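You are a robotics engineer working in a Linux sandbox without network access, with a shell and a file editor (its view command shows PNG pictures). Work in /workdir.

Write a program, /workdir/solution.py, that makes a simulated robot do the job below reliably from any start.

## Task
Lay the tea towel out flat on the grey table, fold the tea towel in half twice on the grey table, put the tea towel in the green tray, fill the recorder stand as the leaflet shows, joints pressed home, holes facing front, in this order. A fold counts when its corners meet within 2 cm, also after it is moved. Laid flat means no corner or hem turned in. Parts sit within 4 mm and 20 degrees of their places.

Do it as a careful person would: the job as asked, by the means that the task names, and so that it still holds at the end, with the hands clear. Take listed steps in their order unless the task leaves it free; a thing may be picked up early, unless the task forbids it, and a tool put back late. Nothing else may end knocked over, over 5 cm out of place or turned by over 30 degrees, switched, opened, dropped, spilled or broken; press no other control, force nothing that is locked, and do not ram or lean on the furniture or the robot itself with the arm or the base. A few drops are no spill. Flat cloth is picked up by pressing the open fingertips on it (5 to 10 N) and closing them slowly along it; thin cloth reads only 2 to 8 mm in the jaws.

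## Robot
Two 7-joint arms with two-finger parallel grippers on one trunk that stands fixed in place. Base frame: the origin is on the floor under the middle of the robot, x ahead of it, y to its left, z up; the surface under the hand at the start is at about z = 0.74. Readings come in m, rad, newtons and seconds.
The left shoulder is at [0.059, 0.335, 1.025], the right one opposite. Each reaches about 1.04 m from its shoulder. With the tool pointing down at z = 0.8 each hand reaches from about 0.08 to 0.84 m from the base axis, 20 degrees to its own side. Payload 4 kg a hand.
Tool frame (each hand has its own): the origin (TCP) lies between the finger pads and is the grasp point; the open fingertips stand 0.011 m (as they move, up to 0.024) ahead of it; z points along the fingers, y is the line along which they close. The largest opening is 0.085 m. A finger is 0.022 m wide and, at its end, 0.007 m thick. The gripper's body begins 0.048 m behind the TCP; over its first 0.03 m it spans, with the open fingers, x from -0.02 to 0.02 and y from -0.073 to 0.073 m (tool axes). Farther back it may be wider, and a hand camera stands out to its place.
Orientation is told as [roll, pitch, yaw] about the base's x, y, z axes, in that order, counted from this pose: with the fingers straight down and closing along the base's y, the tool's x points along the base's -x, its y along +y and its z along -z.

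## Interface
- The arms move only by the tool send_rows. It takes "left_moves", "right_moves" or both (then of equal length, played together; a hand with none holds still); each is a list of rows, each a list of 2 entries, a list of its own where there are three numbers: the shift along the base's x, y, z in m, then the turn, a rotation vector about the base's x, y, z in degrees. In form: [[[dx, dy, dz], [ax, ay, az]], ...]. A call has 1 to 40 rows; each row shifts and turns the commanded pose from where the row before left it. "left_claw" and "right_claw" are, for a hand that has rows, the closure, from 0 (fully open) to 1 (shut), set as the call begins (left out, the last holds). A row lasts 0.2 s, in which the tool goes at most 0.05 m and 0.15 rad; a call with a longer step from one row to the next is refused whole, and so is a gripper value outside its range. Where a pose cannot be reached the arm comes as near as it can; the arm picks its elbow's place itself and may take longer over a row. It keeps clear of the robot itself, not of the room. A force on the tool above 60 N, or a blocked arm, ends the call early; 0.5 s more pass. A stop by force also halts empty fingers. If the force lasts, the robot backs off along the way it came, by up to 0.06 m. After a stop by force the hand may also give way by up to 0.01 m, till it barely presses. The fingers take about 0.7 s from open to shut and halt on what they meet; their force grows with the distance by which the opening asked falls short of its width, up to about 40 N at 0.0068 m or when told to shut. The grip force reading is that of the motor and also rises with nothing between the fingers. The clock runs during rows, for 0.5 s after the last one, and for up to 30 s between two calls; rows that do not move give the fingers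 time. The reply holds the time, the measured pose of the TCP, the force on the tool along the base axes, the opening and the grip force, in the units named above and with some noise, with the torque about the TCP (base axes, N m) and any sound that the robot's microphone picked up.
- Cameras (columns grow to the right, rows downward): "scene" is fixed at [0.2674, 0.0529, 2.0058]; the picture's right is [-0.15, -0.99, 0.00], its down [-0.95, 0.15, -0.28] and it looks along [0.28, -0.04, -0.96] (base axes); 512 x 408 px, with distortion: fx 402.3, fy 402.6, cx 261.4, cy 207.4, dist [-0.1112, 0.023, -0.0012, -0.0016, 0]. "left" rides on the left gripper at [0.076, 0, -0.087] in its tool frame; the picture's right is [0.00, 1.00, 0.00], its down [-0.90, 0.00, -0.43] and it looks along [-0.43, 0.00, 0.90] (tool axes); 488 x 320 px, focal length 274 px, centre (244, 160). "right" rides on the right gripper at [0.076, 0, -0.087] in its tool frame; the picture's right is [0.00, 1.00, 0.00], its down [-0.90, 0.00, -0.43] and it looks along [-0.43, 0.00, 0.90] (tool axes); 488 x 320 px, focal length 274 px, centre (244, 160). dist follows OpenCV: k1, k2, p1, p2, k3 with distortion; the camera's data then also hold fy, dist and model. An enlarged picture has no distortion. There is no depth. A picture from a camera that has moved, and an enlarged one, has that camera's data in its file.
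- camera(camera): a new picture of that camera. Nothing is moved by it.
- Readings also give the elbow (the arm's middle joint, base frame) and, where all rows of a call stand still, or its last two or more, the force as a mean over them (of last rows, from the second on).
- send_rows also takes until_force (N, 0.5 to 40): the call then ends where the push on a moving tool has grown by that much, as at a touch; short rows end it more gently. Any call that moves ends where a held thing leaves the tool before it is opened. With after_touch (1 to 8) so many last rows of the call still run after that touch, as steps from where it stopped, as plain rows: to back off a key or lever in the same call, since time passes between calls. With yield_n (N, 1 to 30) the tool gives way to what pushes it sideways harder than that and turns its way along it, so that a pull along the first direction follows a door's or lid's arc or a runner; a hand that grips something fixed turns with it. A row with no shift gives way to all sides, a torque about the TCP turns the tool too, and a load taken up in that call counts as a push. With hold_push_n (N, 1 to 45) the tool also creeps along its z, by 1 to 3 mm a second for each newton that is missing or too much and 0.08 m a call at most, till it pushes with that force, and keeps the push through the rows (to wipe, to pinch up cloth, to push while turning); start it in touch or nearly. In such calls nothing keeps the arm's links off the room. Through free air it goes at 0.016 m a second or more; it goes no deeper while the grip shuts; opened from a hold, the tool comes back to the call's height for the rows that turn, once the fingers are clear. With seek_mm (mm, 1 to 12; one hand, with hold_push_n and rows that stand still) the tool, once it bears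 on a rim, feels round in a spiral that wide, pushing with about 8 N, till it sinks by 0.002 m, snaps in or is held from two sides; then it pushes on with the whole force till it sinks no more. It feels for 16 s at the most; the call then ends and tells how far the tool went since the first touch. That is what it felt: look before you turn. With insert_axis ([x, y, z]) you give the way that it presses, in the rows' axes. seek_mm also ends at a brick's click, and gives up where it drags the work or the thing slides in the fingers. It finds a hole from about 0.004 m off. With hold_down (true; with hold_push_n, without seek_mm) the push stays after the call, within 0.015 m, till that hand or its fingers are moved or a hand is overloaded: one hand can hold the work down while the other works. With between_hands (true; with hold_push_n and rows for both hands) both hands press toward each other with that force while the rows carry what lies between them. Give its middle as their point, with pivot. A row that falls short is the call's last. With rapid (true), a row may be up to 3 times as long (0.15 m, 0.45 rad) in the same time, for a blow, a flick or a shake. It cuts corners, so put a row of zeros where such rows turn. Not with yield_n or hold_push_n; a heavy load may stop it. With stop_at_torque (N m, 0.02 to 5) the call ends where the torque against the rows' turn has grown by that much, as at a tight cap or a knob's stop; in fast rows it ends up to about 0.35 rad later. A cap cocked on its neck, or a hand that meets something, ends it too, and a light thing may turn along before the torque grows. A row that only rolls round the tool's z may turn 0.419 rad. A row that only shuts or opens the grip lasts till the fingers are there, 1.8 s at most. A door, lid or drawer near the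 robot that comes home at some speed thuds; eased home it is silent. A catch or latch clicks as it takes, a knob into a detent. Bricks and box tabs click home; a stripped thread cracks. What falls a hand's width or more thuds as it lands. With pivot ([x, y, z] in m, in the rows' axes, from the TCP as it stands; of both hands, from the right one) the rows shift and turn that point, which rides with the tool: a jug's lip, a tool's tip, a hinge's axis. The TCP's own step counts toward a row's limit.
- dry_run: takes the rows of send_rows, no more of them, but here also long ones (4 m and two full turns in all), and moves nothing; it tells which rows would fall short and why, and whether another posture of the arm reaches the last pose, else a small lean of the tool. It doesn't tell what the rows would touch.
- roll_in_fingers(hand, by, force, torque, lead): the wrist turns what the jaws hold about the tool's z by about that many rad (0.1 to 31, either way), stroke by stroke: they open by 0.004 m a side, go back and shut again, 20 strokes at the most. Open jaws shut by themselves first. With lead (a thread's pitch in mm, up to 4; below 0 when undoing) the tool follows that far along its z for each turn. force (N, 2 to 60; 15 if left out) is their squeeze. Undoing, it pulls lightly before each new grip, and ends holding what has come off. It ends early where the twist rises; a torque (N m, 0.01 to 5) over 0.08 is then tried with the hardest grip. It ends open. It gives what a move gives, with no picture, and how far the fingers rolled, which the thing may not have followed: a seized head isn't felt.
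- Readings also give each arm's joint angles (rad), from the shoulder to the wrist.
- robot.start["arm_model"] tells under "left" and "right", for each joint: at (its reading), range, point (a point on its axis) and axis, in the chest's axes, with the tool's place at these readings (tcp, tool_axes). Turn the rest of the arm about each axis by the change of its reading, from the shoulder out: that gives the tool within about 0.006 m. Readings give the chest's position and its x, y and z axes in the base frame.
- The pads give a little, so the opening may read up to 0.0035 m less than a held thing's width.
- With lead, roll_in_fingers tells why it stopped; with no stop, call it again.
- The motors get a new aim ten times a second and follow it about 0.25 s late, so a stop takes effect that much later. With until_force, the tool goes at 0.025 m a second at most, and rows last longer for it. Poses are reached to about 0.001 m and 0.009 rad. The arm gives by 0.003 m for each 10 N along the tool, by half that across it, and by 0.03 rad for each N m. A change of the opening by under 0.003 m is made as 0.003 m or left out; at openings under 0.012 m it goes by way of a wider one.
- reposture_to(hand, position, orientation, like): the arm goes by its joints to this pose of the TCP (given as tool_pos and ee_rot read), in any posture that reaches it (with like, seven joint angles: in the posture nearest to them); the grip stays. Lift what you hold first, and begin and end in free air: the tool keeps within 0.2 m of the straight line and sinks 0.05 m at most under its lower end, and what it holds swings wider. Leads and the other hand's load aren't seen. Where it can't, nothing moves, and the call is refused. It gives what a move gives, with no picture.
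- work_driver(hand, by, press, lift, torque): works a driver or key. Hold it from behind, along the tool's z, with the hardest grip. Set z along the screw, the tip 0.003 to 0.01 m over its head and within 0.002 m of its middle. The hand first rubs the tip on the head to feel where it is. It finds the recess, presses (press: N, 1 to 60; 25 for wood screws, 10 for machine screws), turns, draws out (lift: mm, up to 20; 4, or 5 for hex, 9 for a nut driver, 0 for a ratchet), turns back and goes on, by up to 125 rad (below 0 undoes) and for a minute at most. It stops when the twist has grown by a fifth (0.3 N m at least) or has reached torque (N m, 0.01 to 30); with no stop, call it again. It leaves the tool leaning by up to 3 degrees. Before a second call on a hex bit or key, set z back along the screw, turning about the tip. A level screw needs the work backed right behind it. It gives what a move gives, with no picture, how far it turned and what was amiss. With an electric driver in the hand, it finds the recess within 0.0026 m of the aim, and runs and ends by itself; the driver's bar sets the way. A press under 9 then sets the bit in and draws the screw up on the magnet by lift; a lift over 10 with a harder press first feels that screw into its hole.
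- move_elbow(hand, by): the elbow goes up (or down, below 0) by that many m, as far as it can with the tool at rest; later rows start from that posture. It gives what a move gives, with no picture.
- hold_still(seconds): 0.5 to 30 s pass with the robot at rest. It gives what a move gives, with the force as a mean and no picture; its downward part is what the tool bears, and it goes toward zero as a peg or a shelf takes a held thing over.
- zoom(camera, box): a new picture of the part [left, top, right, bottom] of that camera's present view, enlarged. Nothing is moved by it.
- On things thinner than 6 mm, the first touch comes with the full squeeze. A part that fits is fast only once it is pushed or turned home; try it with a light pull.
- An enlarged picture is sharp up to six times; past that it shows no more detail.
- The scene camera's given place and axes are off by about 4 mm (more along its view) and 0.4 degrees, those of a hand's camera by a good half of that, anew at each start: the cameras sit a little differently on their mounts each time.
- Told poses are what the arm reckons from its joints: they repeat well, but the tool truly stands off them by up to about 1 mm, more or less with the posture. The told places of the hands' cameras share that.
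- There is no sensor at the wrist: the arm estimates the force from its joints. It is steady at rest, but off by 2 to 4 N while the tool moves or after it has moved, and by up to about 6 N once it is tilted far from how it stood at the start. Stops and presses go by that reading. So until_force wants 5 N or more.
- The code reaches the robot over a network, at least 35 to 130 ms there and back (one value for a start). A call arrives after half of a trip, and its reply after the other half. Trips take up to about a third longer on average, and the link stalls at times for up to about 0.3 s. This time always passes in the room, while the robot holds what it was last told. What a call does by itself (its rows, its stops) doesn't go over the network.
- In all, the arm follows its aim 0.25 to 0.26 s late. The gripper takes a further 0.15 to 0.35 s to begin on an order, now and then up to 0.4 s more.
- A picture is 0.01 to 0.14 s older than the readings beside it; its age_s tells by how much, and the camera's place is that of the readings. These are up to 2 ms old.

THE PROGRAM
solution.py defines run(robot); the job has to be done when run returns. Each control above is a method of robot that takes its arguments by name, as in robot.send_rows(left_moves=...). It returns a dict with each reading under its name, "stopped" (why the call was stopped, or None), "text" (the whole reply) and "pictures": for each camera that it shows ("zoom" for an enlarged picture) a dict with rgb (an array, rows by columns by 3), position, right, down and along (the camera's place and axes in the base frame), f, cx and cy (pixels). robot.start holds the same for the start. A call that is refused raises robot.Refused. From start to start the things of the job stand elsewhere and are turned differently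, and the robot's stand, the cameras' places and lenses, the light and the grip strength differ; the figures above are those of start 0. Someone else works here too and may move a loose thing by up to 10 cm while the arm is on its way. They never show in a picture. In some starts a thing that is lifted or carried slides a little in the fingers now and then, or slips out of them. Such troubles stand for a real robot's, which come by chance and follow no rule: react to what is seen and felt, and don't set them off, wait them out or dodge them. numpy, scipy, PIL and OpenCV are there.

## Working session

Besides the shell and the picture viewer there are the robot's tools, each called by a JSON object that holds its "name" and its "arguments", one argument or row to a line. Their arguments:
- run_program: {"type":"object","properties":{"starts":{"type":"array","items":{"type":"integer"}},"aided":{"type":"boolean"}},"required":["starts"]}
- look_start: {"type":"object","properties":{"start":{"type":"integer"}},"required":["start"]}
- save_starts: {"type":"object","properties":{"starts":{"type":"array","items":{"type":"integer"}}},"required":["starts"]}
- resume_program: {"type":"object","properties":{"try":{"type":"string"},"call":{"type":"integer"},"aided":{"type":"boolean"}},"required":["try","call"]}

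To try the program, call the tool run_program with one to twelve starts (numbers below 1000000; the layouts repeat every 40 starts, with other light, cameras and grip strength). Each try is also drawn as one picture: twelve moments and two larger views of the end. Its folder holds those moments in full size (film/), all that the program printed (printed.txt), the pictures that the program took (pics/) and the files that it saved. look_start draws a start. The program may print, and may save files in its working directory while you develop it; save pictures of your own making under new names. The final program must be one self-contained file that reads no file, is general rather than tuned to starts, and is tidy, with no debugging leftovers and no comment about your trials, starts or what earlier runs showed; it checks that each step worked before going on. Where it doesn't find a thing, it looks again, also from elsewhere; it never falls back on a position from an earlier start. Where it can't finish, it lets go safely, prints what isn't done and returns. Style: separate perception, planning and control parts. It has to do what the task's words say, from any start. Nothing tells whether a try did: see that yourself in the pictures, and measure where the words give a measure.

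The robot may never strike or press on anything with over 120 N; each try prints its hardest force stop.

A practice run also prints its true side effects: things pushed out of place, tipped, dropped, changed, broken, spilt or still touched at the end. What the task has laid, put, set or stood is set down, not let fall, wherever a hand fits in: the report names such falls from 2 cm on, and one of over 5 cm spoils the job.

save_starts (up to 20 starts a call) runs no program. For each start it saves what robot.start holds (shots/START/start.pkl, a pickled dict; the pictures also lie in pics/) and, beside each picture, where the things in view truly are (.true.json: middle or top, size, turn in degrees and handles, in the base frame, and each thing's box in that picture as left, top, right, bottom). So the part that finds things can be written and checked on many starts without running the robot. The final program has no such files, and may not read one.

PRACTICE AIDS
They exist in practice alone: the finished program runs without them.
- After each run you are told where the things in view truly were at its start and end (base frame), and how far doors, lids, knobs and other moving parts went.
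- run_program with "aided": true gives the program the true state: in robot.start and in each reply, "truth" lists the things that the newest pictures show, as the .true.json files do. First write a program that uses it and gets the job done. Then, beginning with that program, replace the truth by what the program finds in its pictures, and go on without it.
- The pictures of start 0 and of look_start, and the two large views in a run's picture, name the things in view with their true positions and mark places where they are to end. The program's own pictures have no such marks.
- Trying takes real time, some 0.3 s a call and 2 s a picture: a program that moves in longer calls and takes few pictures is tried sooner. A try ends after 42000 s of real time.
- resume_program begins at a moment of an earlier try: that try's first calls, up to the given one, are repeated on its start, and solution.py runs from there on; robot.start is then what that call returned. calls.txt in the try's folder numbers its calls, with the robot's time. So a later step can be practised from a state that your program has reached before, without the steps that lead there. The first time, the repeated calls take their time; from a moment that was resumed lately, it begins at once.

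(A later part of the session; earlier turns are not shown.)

```bash
cd /workdir && ls && wc -l src/*.py; ls dev | head -100
```

```text
__pycache__
dev
pics
runs
shots
solution.py
src
start0
view
    90 src/00_head.py
   132 src/10_picture.py
   176 src/20_scene.py
   191 src/30_towel.py
   254 src/40_parts.py
   258 src/50_reach.py
    52 src/55_scene.py
   422 src/60_cloth.py
   149 src/65_grasps.py
   130 src/70_arms.py
    62 src/75_survey.py
   474 src/80_towel.py
   301 src/90_recorder.py
    25 src/99_run.py
  2716 total
__pycache__
b.sh
base.py
build.py
cam.py
cg.sh
cl.sh
ctl.py
ed.py
heaps.py
heaps2.py
hemfeat.pkl
hv.py
kin.py
lay.py
lay2.py
lg.sh
m.py
mo.py
mont.py
params.json
pk.py
r1.py
rs.py
sol.py
sol_091.py
sp.py
src_centreline
src_ctx10a
src_ctx11a
src_ctx12a
src_ctx13a
src_ctx14a
src_ctx7
src_ctx8
src_ctx9
sv.py
t1.py
t10.py
t11.py
t12.py
t13.py
t14.py
t15.py
t16.py
t17.py
t18.py
t19.py
t2.py
t20.py
t21.py
t22.py
t23.py
t24.py
t25.py
t26.py
t27.py
t28.py
t3.py
t4.py
t5.py
t6.py
t7.py
t8.py
t9.py
tc.sh
tg.sh
tl.sh
tow.py
tq.py
tr.py
tru.py
ts.py
v.py
x1.py
x2.py
x3.py
x4.py
x4_transfer.py
x5.py
x6.py
x7.py
xr.py
z.py
```

```bash
cd /workdir && cat src/80_towel.py
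```

```text
STANDBY = Pose([0.42, -0.37, 1.1], 180)
STROKE, LIGHT_PRESS, PRESS, FIRM_PRESS, HARD_PRESS = 4, 6, 8, 11, 16
LEAST_GAP = {1: 0.0007, 2: 0.002, 4: 0.00365}
EVENLY = dict.fromkeys(HANDS, np.zeros(2))


class TowelJob(Worker):
    """Lays the towel out, folds it twice and puts it in the tray."""

    def __init__(self, arms, scene):
        super().__init__(arms, scene)
        self.lane = towel_lane(scene)
        self.lane_y = scene.table.local(self.lane.origin)[1]
        self.ledge = None
        self.place = self.lane.world([0.27, -0.08])

    def run(self):
        """Returns what is left undone."""
        home, undone = self.scene.tray, []
        try:
            self.fold_into_tray()
        except Trouble as trouble:
            undone.append(f'the towel does not lie folded in the tray ({trouble})')
        try:
            self.let_go()
            self.slide_tray(home)
        except Trouble as trouble:
            undone.append(f'the tray is not back in its place ({trouble})')
        return undone

    def fold_into_tray(self, tries=4):
        """Goes through all steps, and begins anew where one of them fails."""
        tries = 1  # DBG
        for attempt in range(1, tries + 1):
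            try:
                self.let_go()
                self.slide_tray(tray_berth(self.scene.table))
                if attempt > 1:
                    self.shake_out()
                self.fold_once(self.square_up(self.spread()))
                return self.stow(self.fold_again())
            except Trouble as trouble:
                log('TROUBLE', trouble)  # DBG
                if attempt == tries:
                    raise

    def withdraw_right(self):
        left, right = (self.arms.pose(hand) for hand in HANDS)
        if left.p[1] - right.p[1] < ELBOW_ROOM:
            self.travel('left', beside(left, right))
        if not self.arms.arrived({'right': STANDBY}):
            self.travel('right', STANDBY)

    def see(self, size=0.6, distance=0.52):
        """Looks at the towel from above, and again where it is if the picture does not show all of it."""
        self.withdraw_right()
        elsewhere, in_part = [self.scene.table.world([-0.05, y]) for y in (0.05, 0.3, -0.15)], False
        for _ in range(6):
            target = at_height(self.place - 0.1 * size * self.lane.axes[0], CLOTH_Z)
            above = self.look('left', target, 180, 0, distance, size)
            towel = above and Towel([above], Frame(self.place, self.lane.angle))
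            if towel and towel.area > 0.01:
                self.place = towel.centre
                if in_part or above.shows(above.pixels(at_height(self.place + 1.04 * (towel.outline - self.place), CLOTH_Z))).all():
                    self.tell(towel)  # DBG
                    return towel
                in_part = True
            elif elsewhere:
                self.place = elsewhere.pop(0)
            size, distance = 0.6, 0.54
        raise Trouble('the towel was not found')

    def tell(self, towel):  # DBG
        s, T = towel.sheet(), self.arms.truth.get('tea towel'); log('SEE area', towel.area, 'sides', s.sides, 'fault', s.fault, 'skew', abs(s.skew))  # DBG
        if T: C = np.array(T['own_corners']); log('TRUE open', T['lies_open'], 'top', T['top_z'], '03 12 01 23 02 13', [int(1000 * length(C[i] - C[j])) for i, j in ((0, 3), (1, 2), (0, 1), (2, 3), (0, 2), (1, 3))])  # DBG
  # DBG
    def see_hems(self, towel):
        """The short hems of the towel just seen; a second look from aside gives the heights of its tips."""
        pose, target, turn = self.arms.pose('left'), at_height(towel.centre, CLOTH_Z), turned([1, 0, 0], -16)
        aside = Pose.of(target + turn @ (pose.p - target), turn @ pose.axes)
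        if towel.aside is None and in_reach('left', aside):
            self.arms.go({'left': aside})
            towel.aside = self.arms.close_up('left', target, 0.5)
        for h in short_hems(towel, self.lane).values() if not hasattr(towel, 'told') else (): towel.told = 1; log('HEM', h.facing, h.whole or h.surer, round(h.merit, 1), 'x', round(self.lane.local(h.frame.origin)[0], 2), round(wrap(h.frame.angle - self.lane.angle)), [(round(c.inward), round(c.sharp, 1)) for c in map(h.corners.get, HANDS)], 'off', [int(1000 * np.linalg.norm(np.array(self.arms.truth['tea towel']['own_corners'])[:, :2] - c.tip, axis=1).min()) for c in map(h.corners.get, HANDS) if self.arms.truth])  # DBG
        return short_hems(towel, self.lane)

    def slide_tray(self, goal):
        """Slides the tray by its rim, first across the table and then along it, or back the same way."""
        self.withdraw_right()
        table = self.scene.table
        for _ in range(4):
            tray = self.see_tray()
            if length(tray.origin - goal.origin) < 0.015 and abs(tray.angle - goal.angle) < 6:
                return
            inner, outer = sorted((table.local(frame.origin) for frame in (tray, goal)), key=lambda place: place[1])
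            poses = tray_slide([tray, Frame(table.world([inner[0], outer[1]]), table.angle), goal])
            self.travel('left', poses[0].backed(0.05), but='tray', opening=0.03)
            if not self.arms.move({'left': poses[0]}, until_force=10):
                self.arms.stay(['left'], opening=0)
                if self.arms.gap('left') > 0.0008:
                    self.arms.move(*({'left': pose} for pose in poses[1:]), step=0.02)
                    self.scene.tray = goal
                self.arms.stay(['left'], opening=0.02)
            self.lift_off(['left'])
        raise Trouble('the tray did not slide')

    def see_tray(self):
        for place, distance in ((self.scene.tray.origin, 0.48), (self.scene.table.world([-0.08, 0.38]), 0.58)):
            picture = self.look('left', at_height(place, TABLE_Z), 180, 0, distance)
            tray = picture and find_tray([picture], self.scene.table)
            log('tray', tray, self.arms.truth.get('green tray', {}).get('centre'))  # DBG
            if tray:
                self.scene.tray = tray
                return tray
        raise Trouble('the tray was not found')

    def lift_off(self, hands, by=0.06):
        self.arms.move({hand: self.arms.pose(hand).backed(by) for hand in hands}, step=0.02)

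    def press(self, poses, opening, force):
        self.descend(poses, opening)
        self.arms.stay(poses, 3, hold_push_n=force)

    def descend(self, poses, opening):
        """Brings the fingertips down to the cloth."""
        poses = {hand: pose.backed(finger_reach(opening) - finger_reach(0)) for hand, pose in poses.items()}
        above = {hand: pose.backed(0.08) for hand, pose in poses.items()}
        left, right = above.get('left', REST['left']), above.get('right', STANDBY)
        self.travel('left', beside(left, right), opening=opening)
        if 'right' in poses:
            self.travel('right', right, hand_balls(opening), opening=opening)
        self.arms.move(above, poses, step=0.025)
        if not self.arms.arrived(poses, 0.03):
            raise Trouble('a hand did not get down to the towel')

    def work_jaws(self, toward, start, end, force):
        """Closes or opens pressing jaws slowly. The finger on the side that `toward` points to, if any, stays in its place."""
        openings = np.linspace(start, end, int(abs(end - start) / 0.012) + 2)
        for before, opening in zip(openings, openings[1:]):
            rows = {hand: [[[*(way * (before - opening) / 4), 0], [0, 0, 0]]] * 2 for hand, way in toward.items()}
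            self.arms.send(rows, opening=opening, hold_push_n=force)

    def drag(self, legs, opening=DRAG_OPENING, force=LIGHT_PRESS):
        """Presses the fingertips on the cloth, slides them through the legs and lifts them off; a hand that stays presses harder."""
        if legs is None:
            raise Trouble('the towel cannot be slid from where it lies')
        self.press(legs[0], opening, force)
        for hand in legs[0].keys() - legs[1].keys():
            self.arms.stay([hand], 3, hold_push_n=FIRM_PRESS)
        sunk = {hand: self.arms.pose(hand).p - pose.p for hand, pose in legs[0].items()}
        self.arms.move(*({hand: leg[hand].shifted(sunk[hand]) for hand in leg} for leg in legs[1:]), step=0.01, rest=1,
                       hold_push_n=force)
        self.lift_off(legs[0])
        self.place = np.mean([pose.p[:2] for pose in legs[-1].values()], 0)

    def carry(self, legs, step):
        """Takes hanging cloth through the legs; if it slips from one hand, the other still lays it down."""
        try:
            self.arms.go(*legs, step=step)
        except Trouble as trouble:
            log('TROUBLE carrying', trouble)  # DBG
            apart = [sum(length(self.arms.pose(hand).p - pose.p) for hand, pose in leg.items()) for leg in legs]
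            self.arms.go(*legs[int(np.argmin(apart)):], step=step)

    def let_go(self):
        """Lowers whatever hangs from the hands onto the lane, opens them and lifts them off."""
        poses = {hand: self.arms.pose(hand) for hand in HANDS if self.arms.gap(hand) < 0.015}
        if any(self.arms.gap(hand) > 0.0008 and pose.p[2] > TOUCH_Z + 0.06 for hand, pose in poses.items()):
            shift = at_height(self.lane.world([0.25, 0]), TOUCH_Z + 0.03) - np.mean([pose.p for pose in poses.values()], 0)
            self.arms.move({hand: pose.shifted(shift) for hand, pose in poses.items()}, step=0.025)
        self.arms.stay(HANDS, opening=0.04)
        low = [hand for hand in HANDS if self.arms.pose(hand).p[2] < TOUCH_Z + 0.05]
        if low:
            self.lift_off(low)

    def shake_out(self):
        """Lets the towel hang from a single corner, so that its folds fall open, and lays it down."""
        self.lay_out(any_corner(self.see(), self.scene.obstacles('tray')), 1)

    def spread(self):
        """Lays the towel out by its short hems in turn, and tidies it, until it lies flat; returns it as seen then."""
        towel, far_favour = self.see(), 1.2
        for _ in range(8):
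            if _ == 5: break  # DBG
            facing = self.take_up(towel, far_favour)
            towel, far_favour = self.iron(self.smooth(facing)), far_favour - 1.7 * facing
            if towel.is_flat():
                log('FLAT')  # DBG
                return towel.sheet()
        raise Trouble('the towel does not lie flat')

    def take_up(self, towel, far_favour):
        """Brings the better short hem into place and lays the towel out by it; returns the way that it faces."""
        straightened = shifted = False
        for keep in (2, 2, 2, -3, 3, 3, 3):
            hem = max(self.see_hems(towel).values(), key=lambda hem: hem.merit + far_favour * (hem.facing > 0), default=None)
            if hem is None:
                break
            ready = hem.lies_ready(towel, self.lane) or (straightened and (was_whole or not hem.whole))
            grips = ready and hem.grips(towel, self.scene.obstacles())
            if grips:
                self.lay_out(grips, hem.facing)
                log('HEM ->', hem.facing, 'laid')  # DBG
                return hem.facing
            straightened = self.bring(towel, hem, shifted)
            towel, far_favour, shifted, was_whole = self.see(), keep * hem.facing, not straightened, hem.whole
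        self.shake_out()
        log('HEM ->', 1, 'shaken')  # DBG
        return 1

    def bring(self, towel, hem, shifted):
        """Draws the hem straight within reach, or first shifts all the towel; returns whether it did the former."""
        lane, facing, obstacles = self.lane, hem.facing, self.scene.obstacles()
        x, askew = hem.place_on(lane)
        opened, farthest = hem.ends_open(towel, lane), hem_line(lane)
        if opened and facing > 0 and not hem.lies_ready(towel, lane):
            start = towel.centre - 0.07 * lane.axes[0]
            self.drag(dragging(start, start + (farthest + 0.04 - x) * lane.axes[0], 0, obstacles))
            self.place = lane.world([0.18, 0])
            log('HEM ->', facing, 'towed')  # DBG
            return False
        limits = (0.28, farthest + 0.06 * opened) if facing > 0 else (HEM_MARGIN, 0.1)
        goal = Frame(lane.world([np.clip(x + 0.03 * facing, *limits), 0]), lane.angle)
        legs, turn = hem.straightening(goal, obstacles), np.clip(askew, -20, 35) - askew
        if legs and -50 < askew < 100 and (opened or shifted or hem.has_room(goal)):
            self.drag(legs, 0)
            self.place = goal.world([-0.17 * facing, 0])
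            log('HEM ->', facing, 'straightened' if hem.whole else 'pulled')  # DBG
            return True
        self.drag(dragging(towel.centre, hem.making_room(goal, towel.centre, turn), turn, obstacles))
        log('HEM ->', facing, 'shifted')  # DBG
        return False

    def smooth(self, facing):
        """Draws the hem that was held to its place, then strokes out the other and draws that; returns the towel as seen then."""
        towel = self.see()
        for way, hand in ((facing, None), (-facing, 'left'), (-facing, 'right'), (-facing, None)):
            hem = not towel.is_flat() and self.see_hems(towel).get(way)
            if hem and (self.stroke(hem, hand) if hand else self.draw_home(towel, hem)):
                log('HEM ->', way, hand or 'drawn')  # DBG
                self.place = self.lane.world([HEM_MARGIN + HALF_SIZE[0], 0])
                towel = self.see()
        return towel

    def stroke(self, hem, hand):
        legs = hem.is_pleated() and hem.stroking(hand, self.scene.obstacles())
        if legs:
            self.drag(legs, 0, STROKE)
        return bool(legs)

    def draw_home(self, towel, hem):
        goal, obstacles = hem.home(self.lane), self.scene.obstacles()
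        legs, opening = hem.whole and hem.straightening(goal, obstacles), 0
        if not legs and hem.facing > 0 and self.lane.local(towel.outline)[:, 0].min() < 0.01:
            legs, opening = dragging(*(frame.world([-0.05, 0]) for frame in (hem.frame, goal)), 0, obstacles), DRAG_OPENING
        if legs:
            self.drag(legs, opening)
        return bool(legs)

    def iron(self, towel):
        """Pushes over the tips that stand up from the open towel and presses them flat; returns it as seen then."""
        for least, corner in itertools.product((0.0055, 0.0075), range(4)):
            legs = towel.is_open() and towel.bluntness()[corner] > least and ironing(towel.sheet(), corner, self.scene.obstacles())
            if legs:
                self.descend(legs[0], 0)
                self.arms.move(legs[1], step=0.008)
                self.arms.stay(legs[1], 6, hold_push_n=FIRM_PRESS)
                self.lift_off(legs[1])
                log('HEM ->', 1 if corner in (0, 3) else -1, 'iro' + 'LLRR'[corner])  # DBG
                towel = self.see()
        return towel

    def lay_out(self, grips, facing):
        """Pinches the towel's edge, lifts it until it hangs free, lays it along the lane and lets the edge out again."""
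        lane, hands = self.lane, list(grips)
        legs = laying(grips, facing, lane)
        self.press({hand: grip.pose for hand, grip in grips.items()}, PINCH_OPENING, PRESS)
        self.work_jaws({hand: heading(grip.inward) for hand, grip in grips.items()}, PINCH_OPENING, 0, PRESS)
        self.lift_off(hands, 0.05)
        self.carry(legs[:3], 0.025)
        self.arms.stay(hands, 3)
        self.spy()  # DBG
        self.carry(legs[3:], 0.025)
        self.arms.stay(hands, 3, hold_push_n=LIGHT_PRESS)
        self.work_jaws({hand: heading(lane.angle + grip.laid_inward) for hand, grip in grips.items()}, 0, PINCH_OPENING, LIGHT_PRESS)
        self.lift_off(hands)
        self.place = lane.world([0.2, 0])

    def square_up(self, sheet):
        """Pulls the weave square, for the corners of a skewed towel cannot meet."""
        for _ in range(3):
            legs = squaring(sheet, self.scene.obstacles())
            if abs(sheet.skew) > 0.006 and legs:
                self.drag(legs, 0, FIRM_PRESS)
                sheet = self.see().sheet()
        return sheet

    def fold_once(self, sheet):
        """Lifts the towel's middle line so that the halves hang together, and lays it down; the right hand keeps its grip."""
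        legs = self.take_crease(sheet)
        self.lift_off(HANDS, 0.02)
        self.carry(legs[1:7], 0.02)
        self.arms.stay(HANDS, 3)
        self.carry(legs[7:], 0.015)
        self.arms.stay(['left'], opening=0.04)
        self.lift_off(['left'])

    def take_crease(self, sheet):
        """Pinches a ridge at both ends of the middle line, again if one is amiss; returns the legs of the fold."""
        for _ in range(3):
            legs = folding(sheet, self.lane, self.scene.obstacles())
            self.press(legs[0], CREASE_OPENING, HARD_PRESS)
            self.work_jaws(EVENLY, CREASE_OPENING, 0.012, HARD_PRESS)
            self.lift_off(HANDS, 0.008)
            self.arms.stay(HANDS, 2, opening=0)
            for hand in HANDS: self.peek(hand)  # DBG
            if all(0.001 < self.arms.gap(hand) < 0.0045 for hand in HANDS):
                return legs
            self.arms.stay(HANDS, 5, opening=0.01, hold_push_n=FIRM_PRESS)
            self.work_jaws(EVENLY, 0.01, CREASE_OPENING + 0.006, FIRM_PRESS)
            self.lift_off(HANDS)
            sheet = self.see().sheet()
        raise Trouble('the middle of the towel could not be pinched')

    def peek(self, hand, size=.12): self.arms.close_up(hand, self.arms.pose(hand).backed(-.015).p, size)  # DBG
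  # DBG
    def lower_crease(self):
        """Brings the right hand down to the table with the crease; returns where the halved towel lies, reckoned from it."""
        right = self.arms.pose('right')
        tip = right.backed(-FINGERTIP).p
        self.arms.move({'right': right.shifted(at_height(0.006 * self.lane.axes[0], TABLE_Z + TOUCHING + 0.003 - tip[2]))}, step=0.01)
        return Frame(Frame(tip[:2], self.lane.angle).world([0.024, -CREASE_INSET['right']] + HALF_SIZE * [-0.5, 0.5]), self.lane.angle)

    def slide_half(self, start, goal):
        """Slides the halved towel with the left hand pressing on it and the right one gripping its crease."""
        legs = turning(start, goal, self.arms.pose('right'), self.scene.obstacles())
        self.arms.move({'left': legs[0]['left'].backed(0.06)}, opening=DRAG_OPENING)
        self.arms.move({'left': legs[0]['left'].backed(finger_reach(DRAG_OPENING) - finger_reach(0))}, step=0.025)
        self.arms.stay(['left'], 3, hold_push_n=PRESS)
        sunk = self.arms.pose('left').p - legs[0]['left'].p
        self.arms.move(*({**leg, 'left': leg['left'].shifted(sunk)} for leg in legs[1:]), step=0.01, rest=1)
        self.lift_off(['left'])
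        if not self.holds('right'):
            raise Trouble('the crease has slipped out of the fingers')

    def slide_quarter(self, start, goal):
        self.drag(dragging(start.origin, goal.origin, goal.angle - start.angle, self.scene.obstacles()))

    def holds(self, hand, layers=1):
        return self.arms.gap(hand) > LEAST_GAP[layers]

    def tips(self, frame):
        return {hand: frame.local(self.arms.pose(hand).backed(-finger_reach(0)).p) for hand in HANDS}

    def take_corners(self, slide, place, stack):
        """Takes the corners at the ledge with the left hand, and slides the towel first if need be; returns it as seen then."""
        deeper = 0
        for _ in range(8):
            picture = self.look('left', at_height(place.origin, CLOTH_Z), 270, 15, 0.42, stack.size.max() + 0.07)
            towel = picture and Towel([picture], Frame(place.origin, self.lane.angle))
            if not towel or towel.area < 0.6 * stack.size.prod():
                break
            sheet = towel.sheet().unbent(1.015 * stack.size[1])
            miss = [-stack.overhang - deeper, 0] - self.ledge.local(sheet.corners[1])
            log('NOTE ledge', (1000 * self.ledge.local(sheet.corners)).round().astype(int).tolist(), 'CALLS', self.arms.calls); self.tell(towel)  # DBG
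            if (np.abs(miss) > [0.005, 0.025]).any():
                place = Frame(sheet.frame.origin + miss @ self.ledge.axes, place.angle)
                slide(Frame(sheet.frame.origin, place.angle), place)
                continue
            self.scoop(sheet, stack.depth + deeper)
            if self.holds('left', stack.layers if deeper < 0.007 else 1):
                return sheet
            self.slip_out({'left': self.arms.pose('left')})
            deeper += 0.004
        raise Trouble('the corners of the towel could not be taken')

    def left_side(self, sheet):
        """The frame along the towel's left side where that crosses the table's edge."""
        far, near = self.ledge.local(sheet.corners[:2])
        return Frame(self.ledge.world([0, np.interp(0, *zip(near, far))]), self.ledge.angle + bearing(far - near))

    def scoop(self, sheet, depth):
        edge = Frame(self.left_side(sheet).origin, self.ledge.angle)
        lifting, shutting = scooping(edge, depth)
        self.arms.go({'left': side_pose('left', edge, (0.1, 0.04, 0.2))}, {'left': lifting[0]}, opening=SCOOP_OPENING)
        self.arms.move(*({'left': pose} for pose in lifting[1:3]), step=0.008); self.peek('left'); lifting = lifting[2:]  # DBG
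        self.arms.move(*({'left': pose} for pose in lifting[1:]), step=0.008)
        self.peek('left')  # DBG
        for opening, pose in shutting.items():
            self.arms.move({'left': pose}, step=0.003, opening=opening)
        self.peek('left')  # DBG

    def slip_out(self, poses):
        """Opens hands that lean in from their sides and draws their lower fingers out from under the cloth."""
        parted = {hand: pose.shifted(0.006 * np.sign(pose.axes[2, 1]) * pose.axes[:, 1]) for hand, pose in poses.items()}
        self.arms.move(parted, opening=0.016, rest=2)
        self.arms.move({hand: pose.shifted(at_height(0.025 * SIDE[hand] * self.ledge.axes[1], 0.008))
                        for hand, pose in parted.items()}, step=0.006)
        self.lift_off(poses, 0.08)
        self.arms.move({hand: Pose(self.arms.pose(hand).p, 180 + 90 * SIDE[hand]) for hand in poses})

    def fold_again(self):
        """Turns one end of the halved towel over onto the other, holding it at both sides; returns the towel as seen then."""
        self.ledge = ledge(self.scene.table, max(self.lane_y + 0.08, 0.22))
        place = Frame(at_ledge(self.ledge, HALF), self.ledge.angle - 90)
        self.slide_half(self.lower_crease(), place)
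        sheet = self.take_corners(self.slide_half, place, HALF)
        edge = self.left_side(sheet)
        tips, (far_left, near_left, _, far_right) = self.tips(edge), edge.local(sheet.corners)[:, 0]
        legs = flipping(edge, tips, {'left': far_left - 0.002 - (tips['left'][0] - near_left),
                                     'right': far_right - 0.002 - CREASE_INSET['right']})
        self.arms.move(*legs, step=0.015)
        for hand in HANDS: self.peek(hand, .2)  # DBG
        self.slip_out(legs[-1])
        self.place = edge.world([0.2, -0.1])
        return self.see_folded()

    def see_folded(self):
        """The twice folded towel's outline, which is too large if the corners do not meet."""
        sheet = self.see(0.34, 0.48).sheet()
        if not sheet.measures(QUARTER_SIZE, 0.032, 0.018):
            raise Trouble('the corners do not meet')
        return sheet

    def stow(self, sheet):
        """Slides the hems out over the table's edge and the tray in behind, lifts the towel by its hems and lays it in."""
        edge = self.ledge = ledge(self.scene.table, self.lane_y + 0.035)
        place = Frame(at_ledge(edge, QUARTER), edge.angle + 90)
        self.slide_quarter(sheet.frame, place)
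        self.slide_tray(Frame(place.origin + 0.26 * edge.axes[0], edge.angle))
        sheet = self.take_corners(self.slide_quarter, place, QUARTER)
        self.nip(nipping(edge, sheet.corners[2]))
        legs = stowing(edge, self.tips(edge), edge.local(self.scene.tray.origin) - edge.local(sheet.frame.origin))
        self.carry(legs[:5], 0.015)
        self.arms.stay(HANDS, 2)
        self.spy()  # DBG
        self.carry(legs[5:], 0.015)
        self.arms.move({hand: pose.shifted(-0.008 * SIDE[hand] * pose.axes[:, 1]) for hand, pose in legs[-1].items()},
                       opening=0.025, rest=2)
        self.lift_off(HANDS, 0.08)
        self.place = self.scene.tray.origin
        self.settle()

    def settle(self):
        """Checks that the folded towel lies within the tray's rim, and slides it to the middle if it does not."""
        for _ in range(3):
            sheet, tray = self.see_folded(), self.see_tray()
            if box_distance(*tray.local(sheet.corners).T, TRAY_SIZE).max() < 0:
                return
            turn = wrap(tray.angle - sheet.frame.angle, 45)
            self.drag(dragging(sheet.frame.origin, tray.origin, turn, self.scene.obstacles('tray')))
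        raise Trouble('the towel hangs over the rim')

    def nip(self, pose):
        """Takes the overhanging end of the second crease with the right hand."""
        self.travel('right', pose.shifted([0, -0.08, 0.06]), hand_balls(NIP_OPENING), opening=NIP_OPENING)
        for deeper in (0, 0.005, 0.01):
            start, opening = pose.shifted(deeper / 2 * self.ledge.axes[0]), NIP_OPENING + deeper
            self.arms.move({'right': start.backed(0.035)}, {'right': start}, step=0.015, opening=opening)
            self.arms.stay(['right'], 3, hold_push_n=PRESS)
            self.work_jaws({'right': self.ledge.axes[0]}, opening, 0, PRESS)
            self.lift_off(['right'], 0.012)
            self.peek('right')  # DBG
            if self.holds('right'):
                return
        raise Trouble('the crease could not be taken')

    def spy(self):  # DBG
        arms = self.arms; r = arms.robot; c = r.camera(camera='scene')['pictures']['scene']; arms.calls += 1  # DBG
        d = np.mean([arms.pose(h).p for h in HANDS if arms.gap(h) < .014 or h == 'left'], 0); d[2] = (d[2] + .74) / 2; h = d[2] - .62; d = d - c['position']  # DBG
        u, v = np.array([c['cx'], c['cy']]) + c['f'] * np.array([d @ c['right'], d @ c['down']]) / (d @ c['along']); h *= c['f'] / (d @ c['along']); H, W = c['rgb'].shape[:2]  # DBG
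        with contextlib.suppress(Exception): arms.keep('scene', r.zoom(camera='scene', box=[int(np.clip(a, 0, m)) for a, m in zip((u - 1.3 * h, v - h, u + 1.3 * h, v + h), (W, H, W, H))]))  # DBG
```

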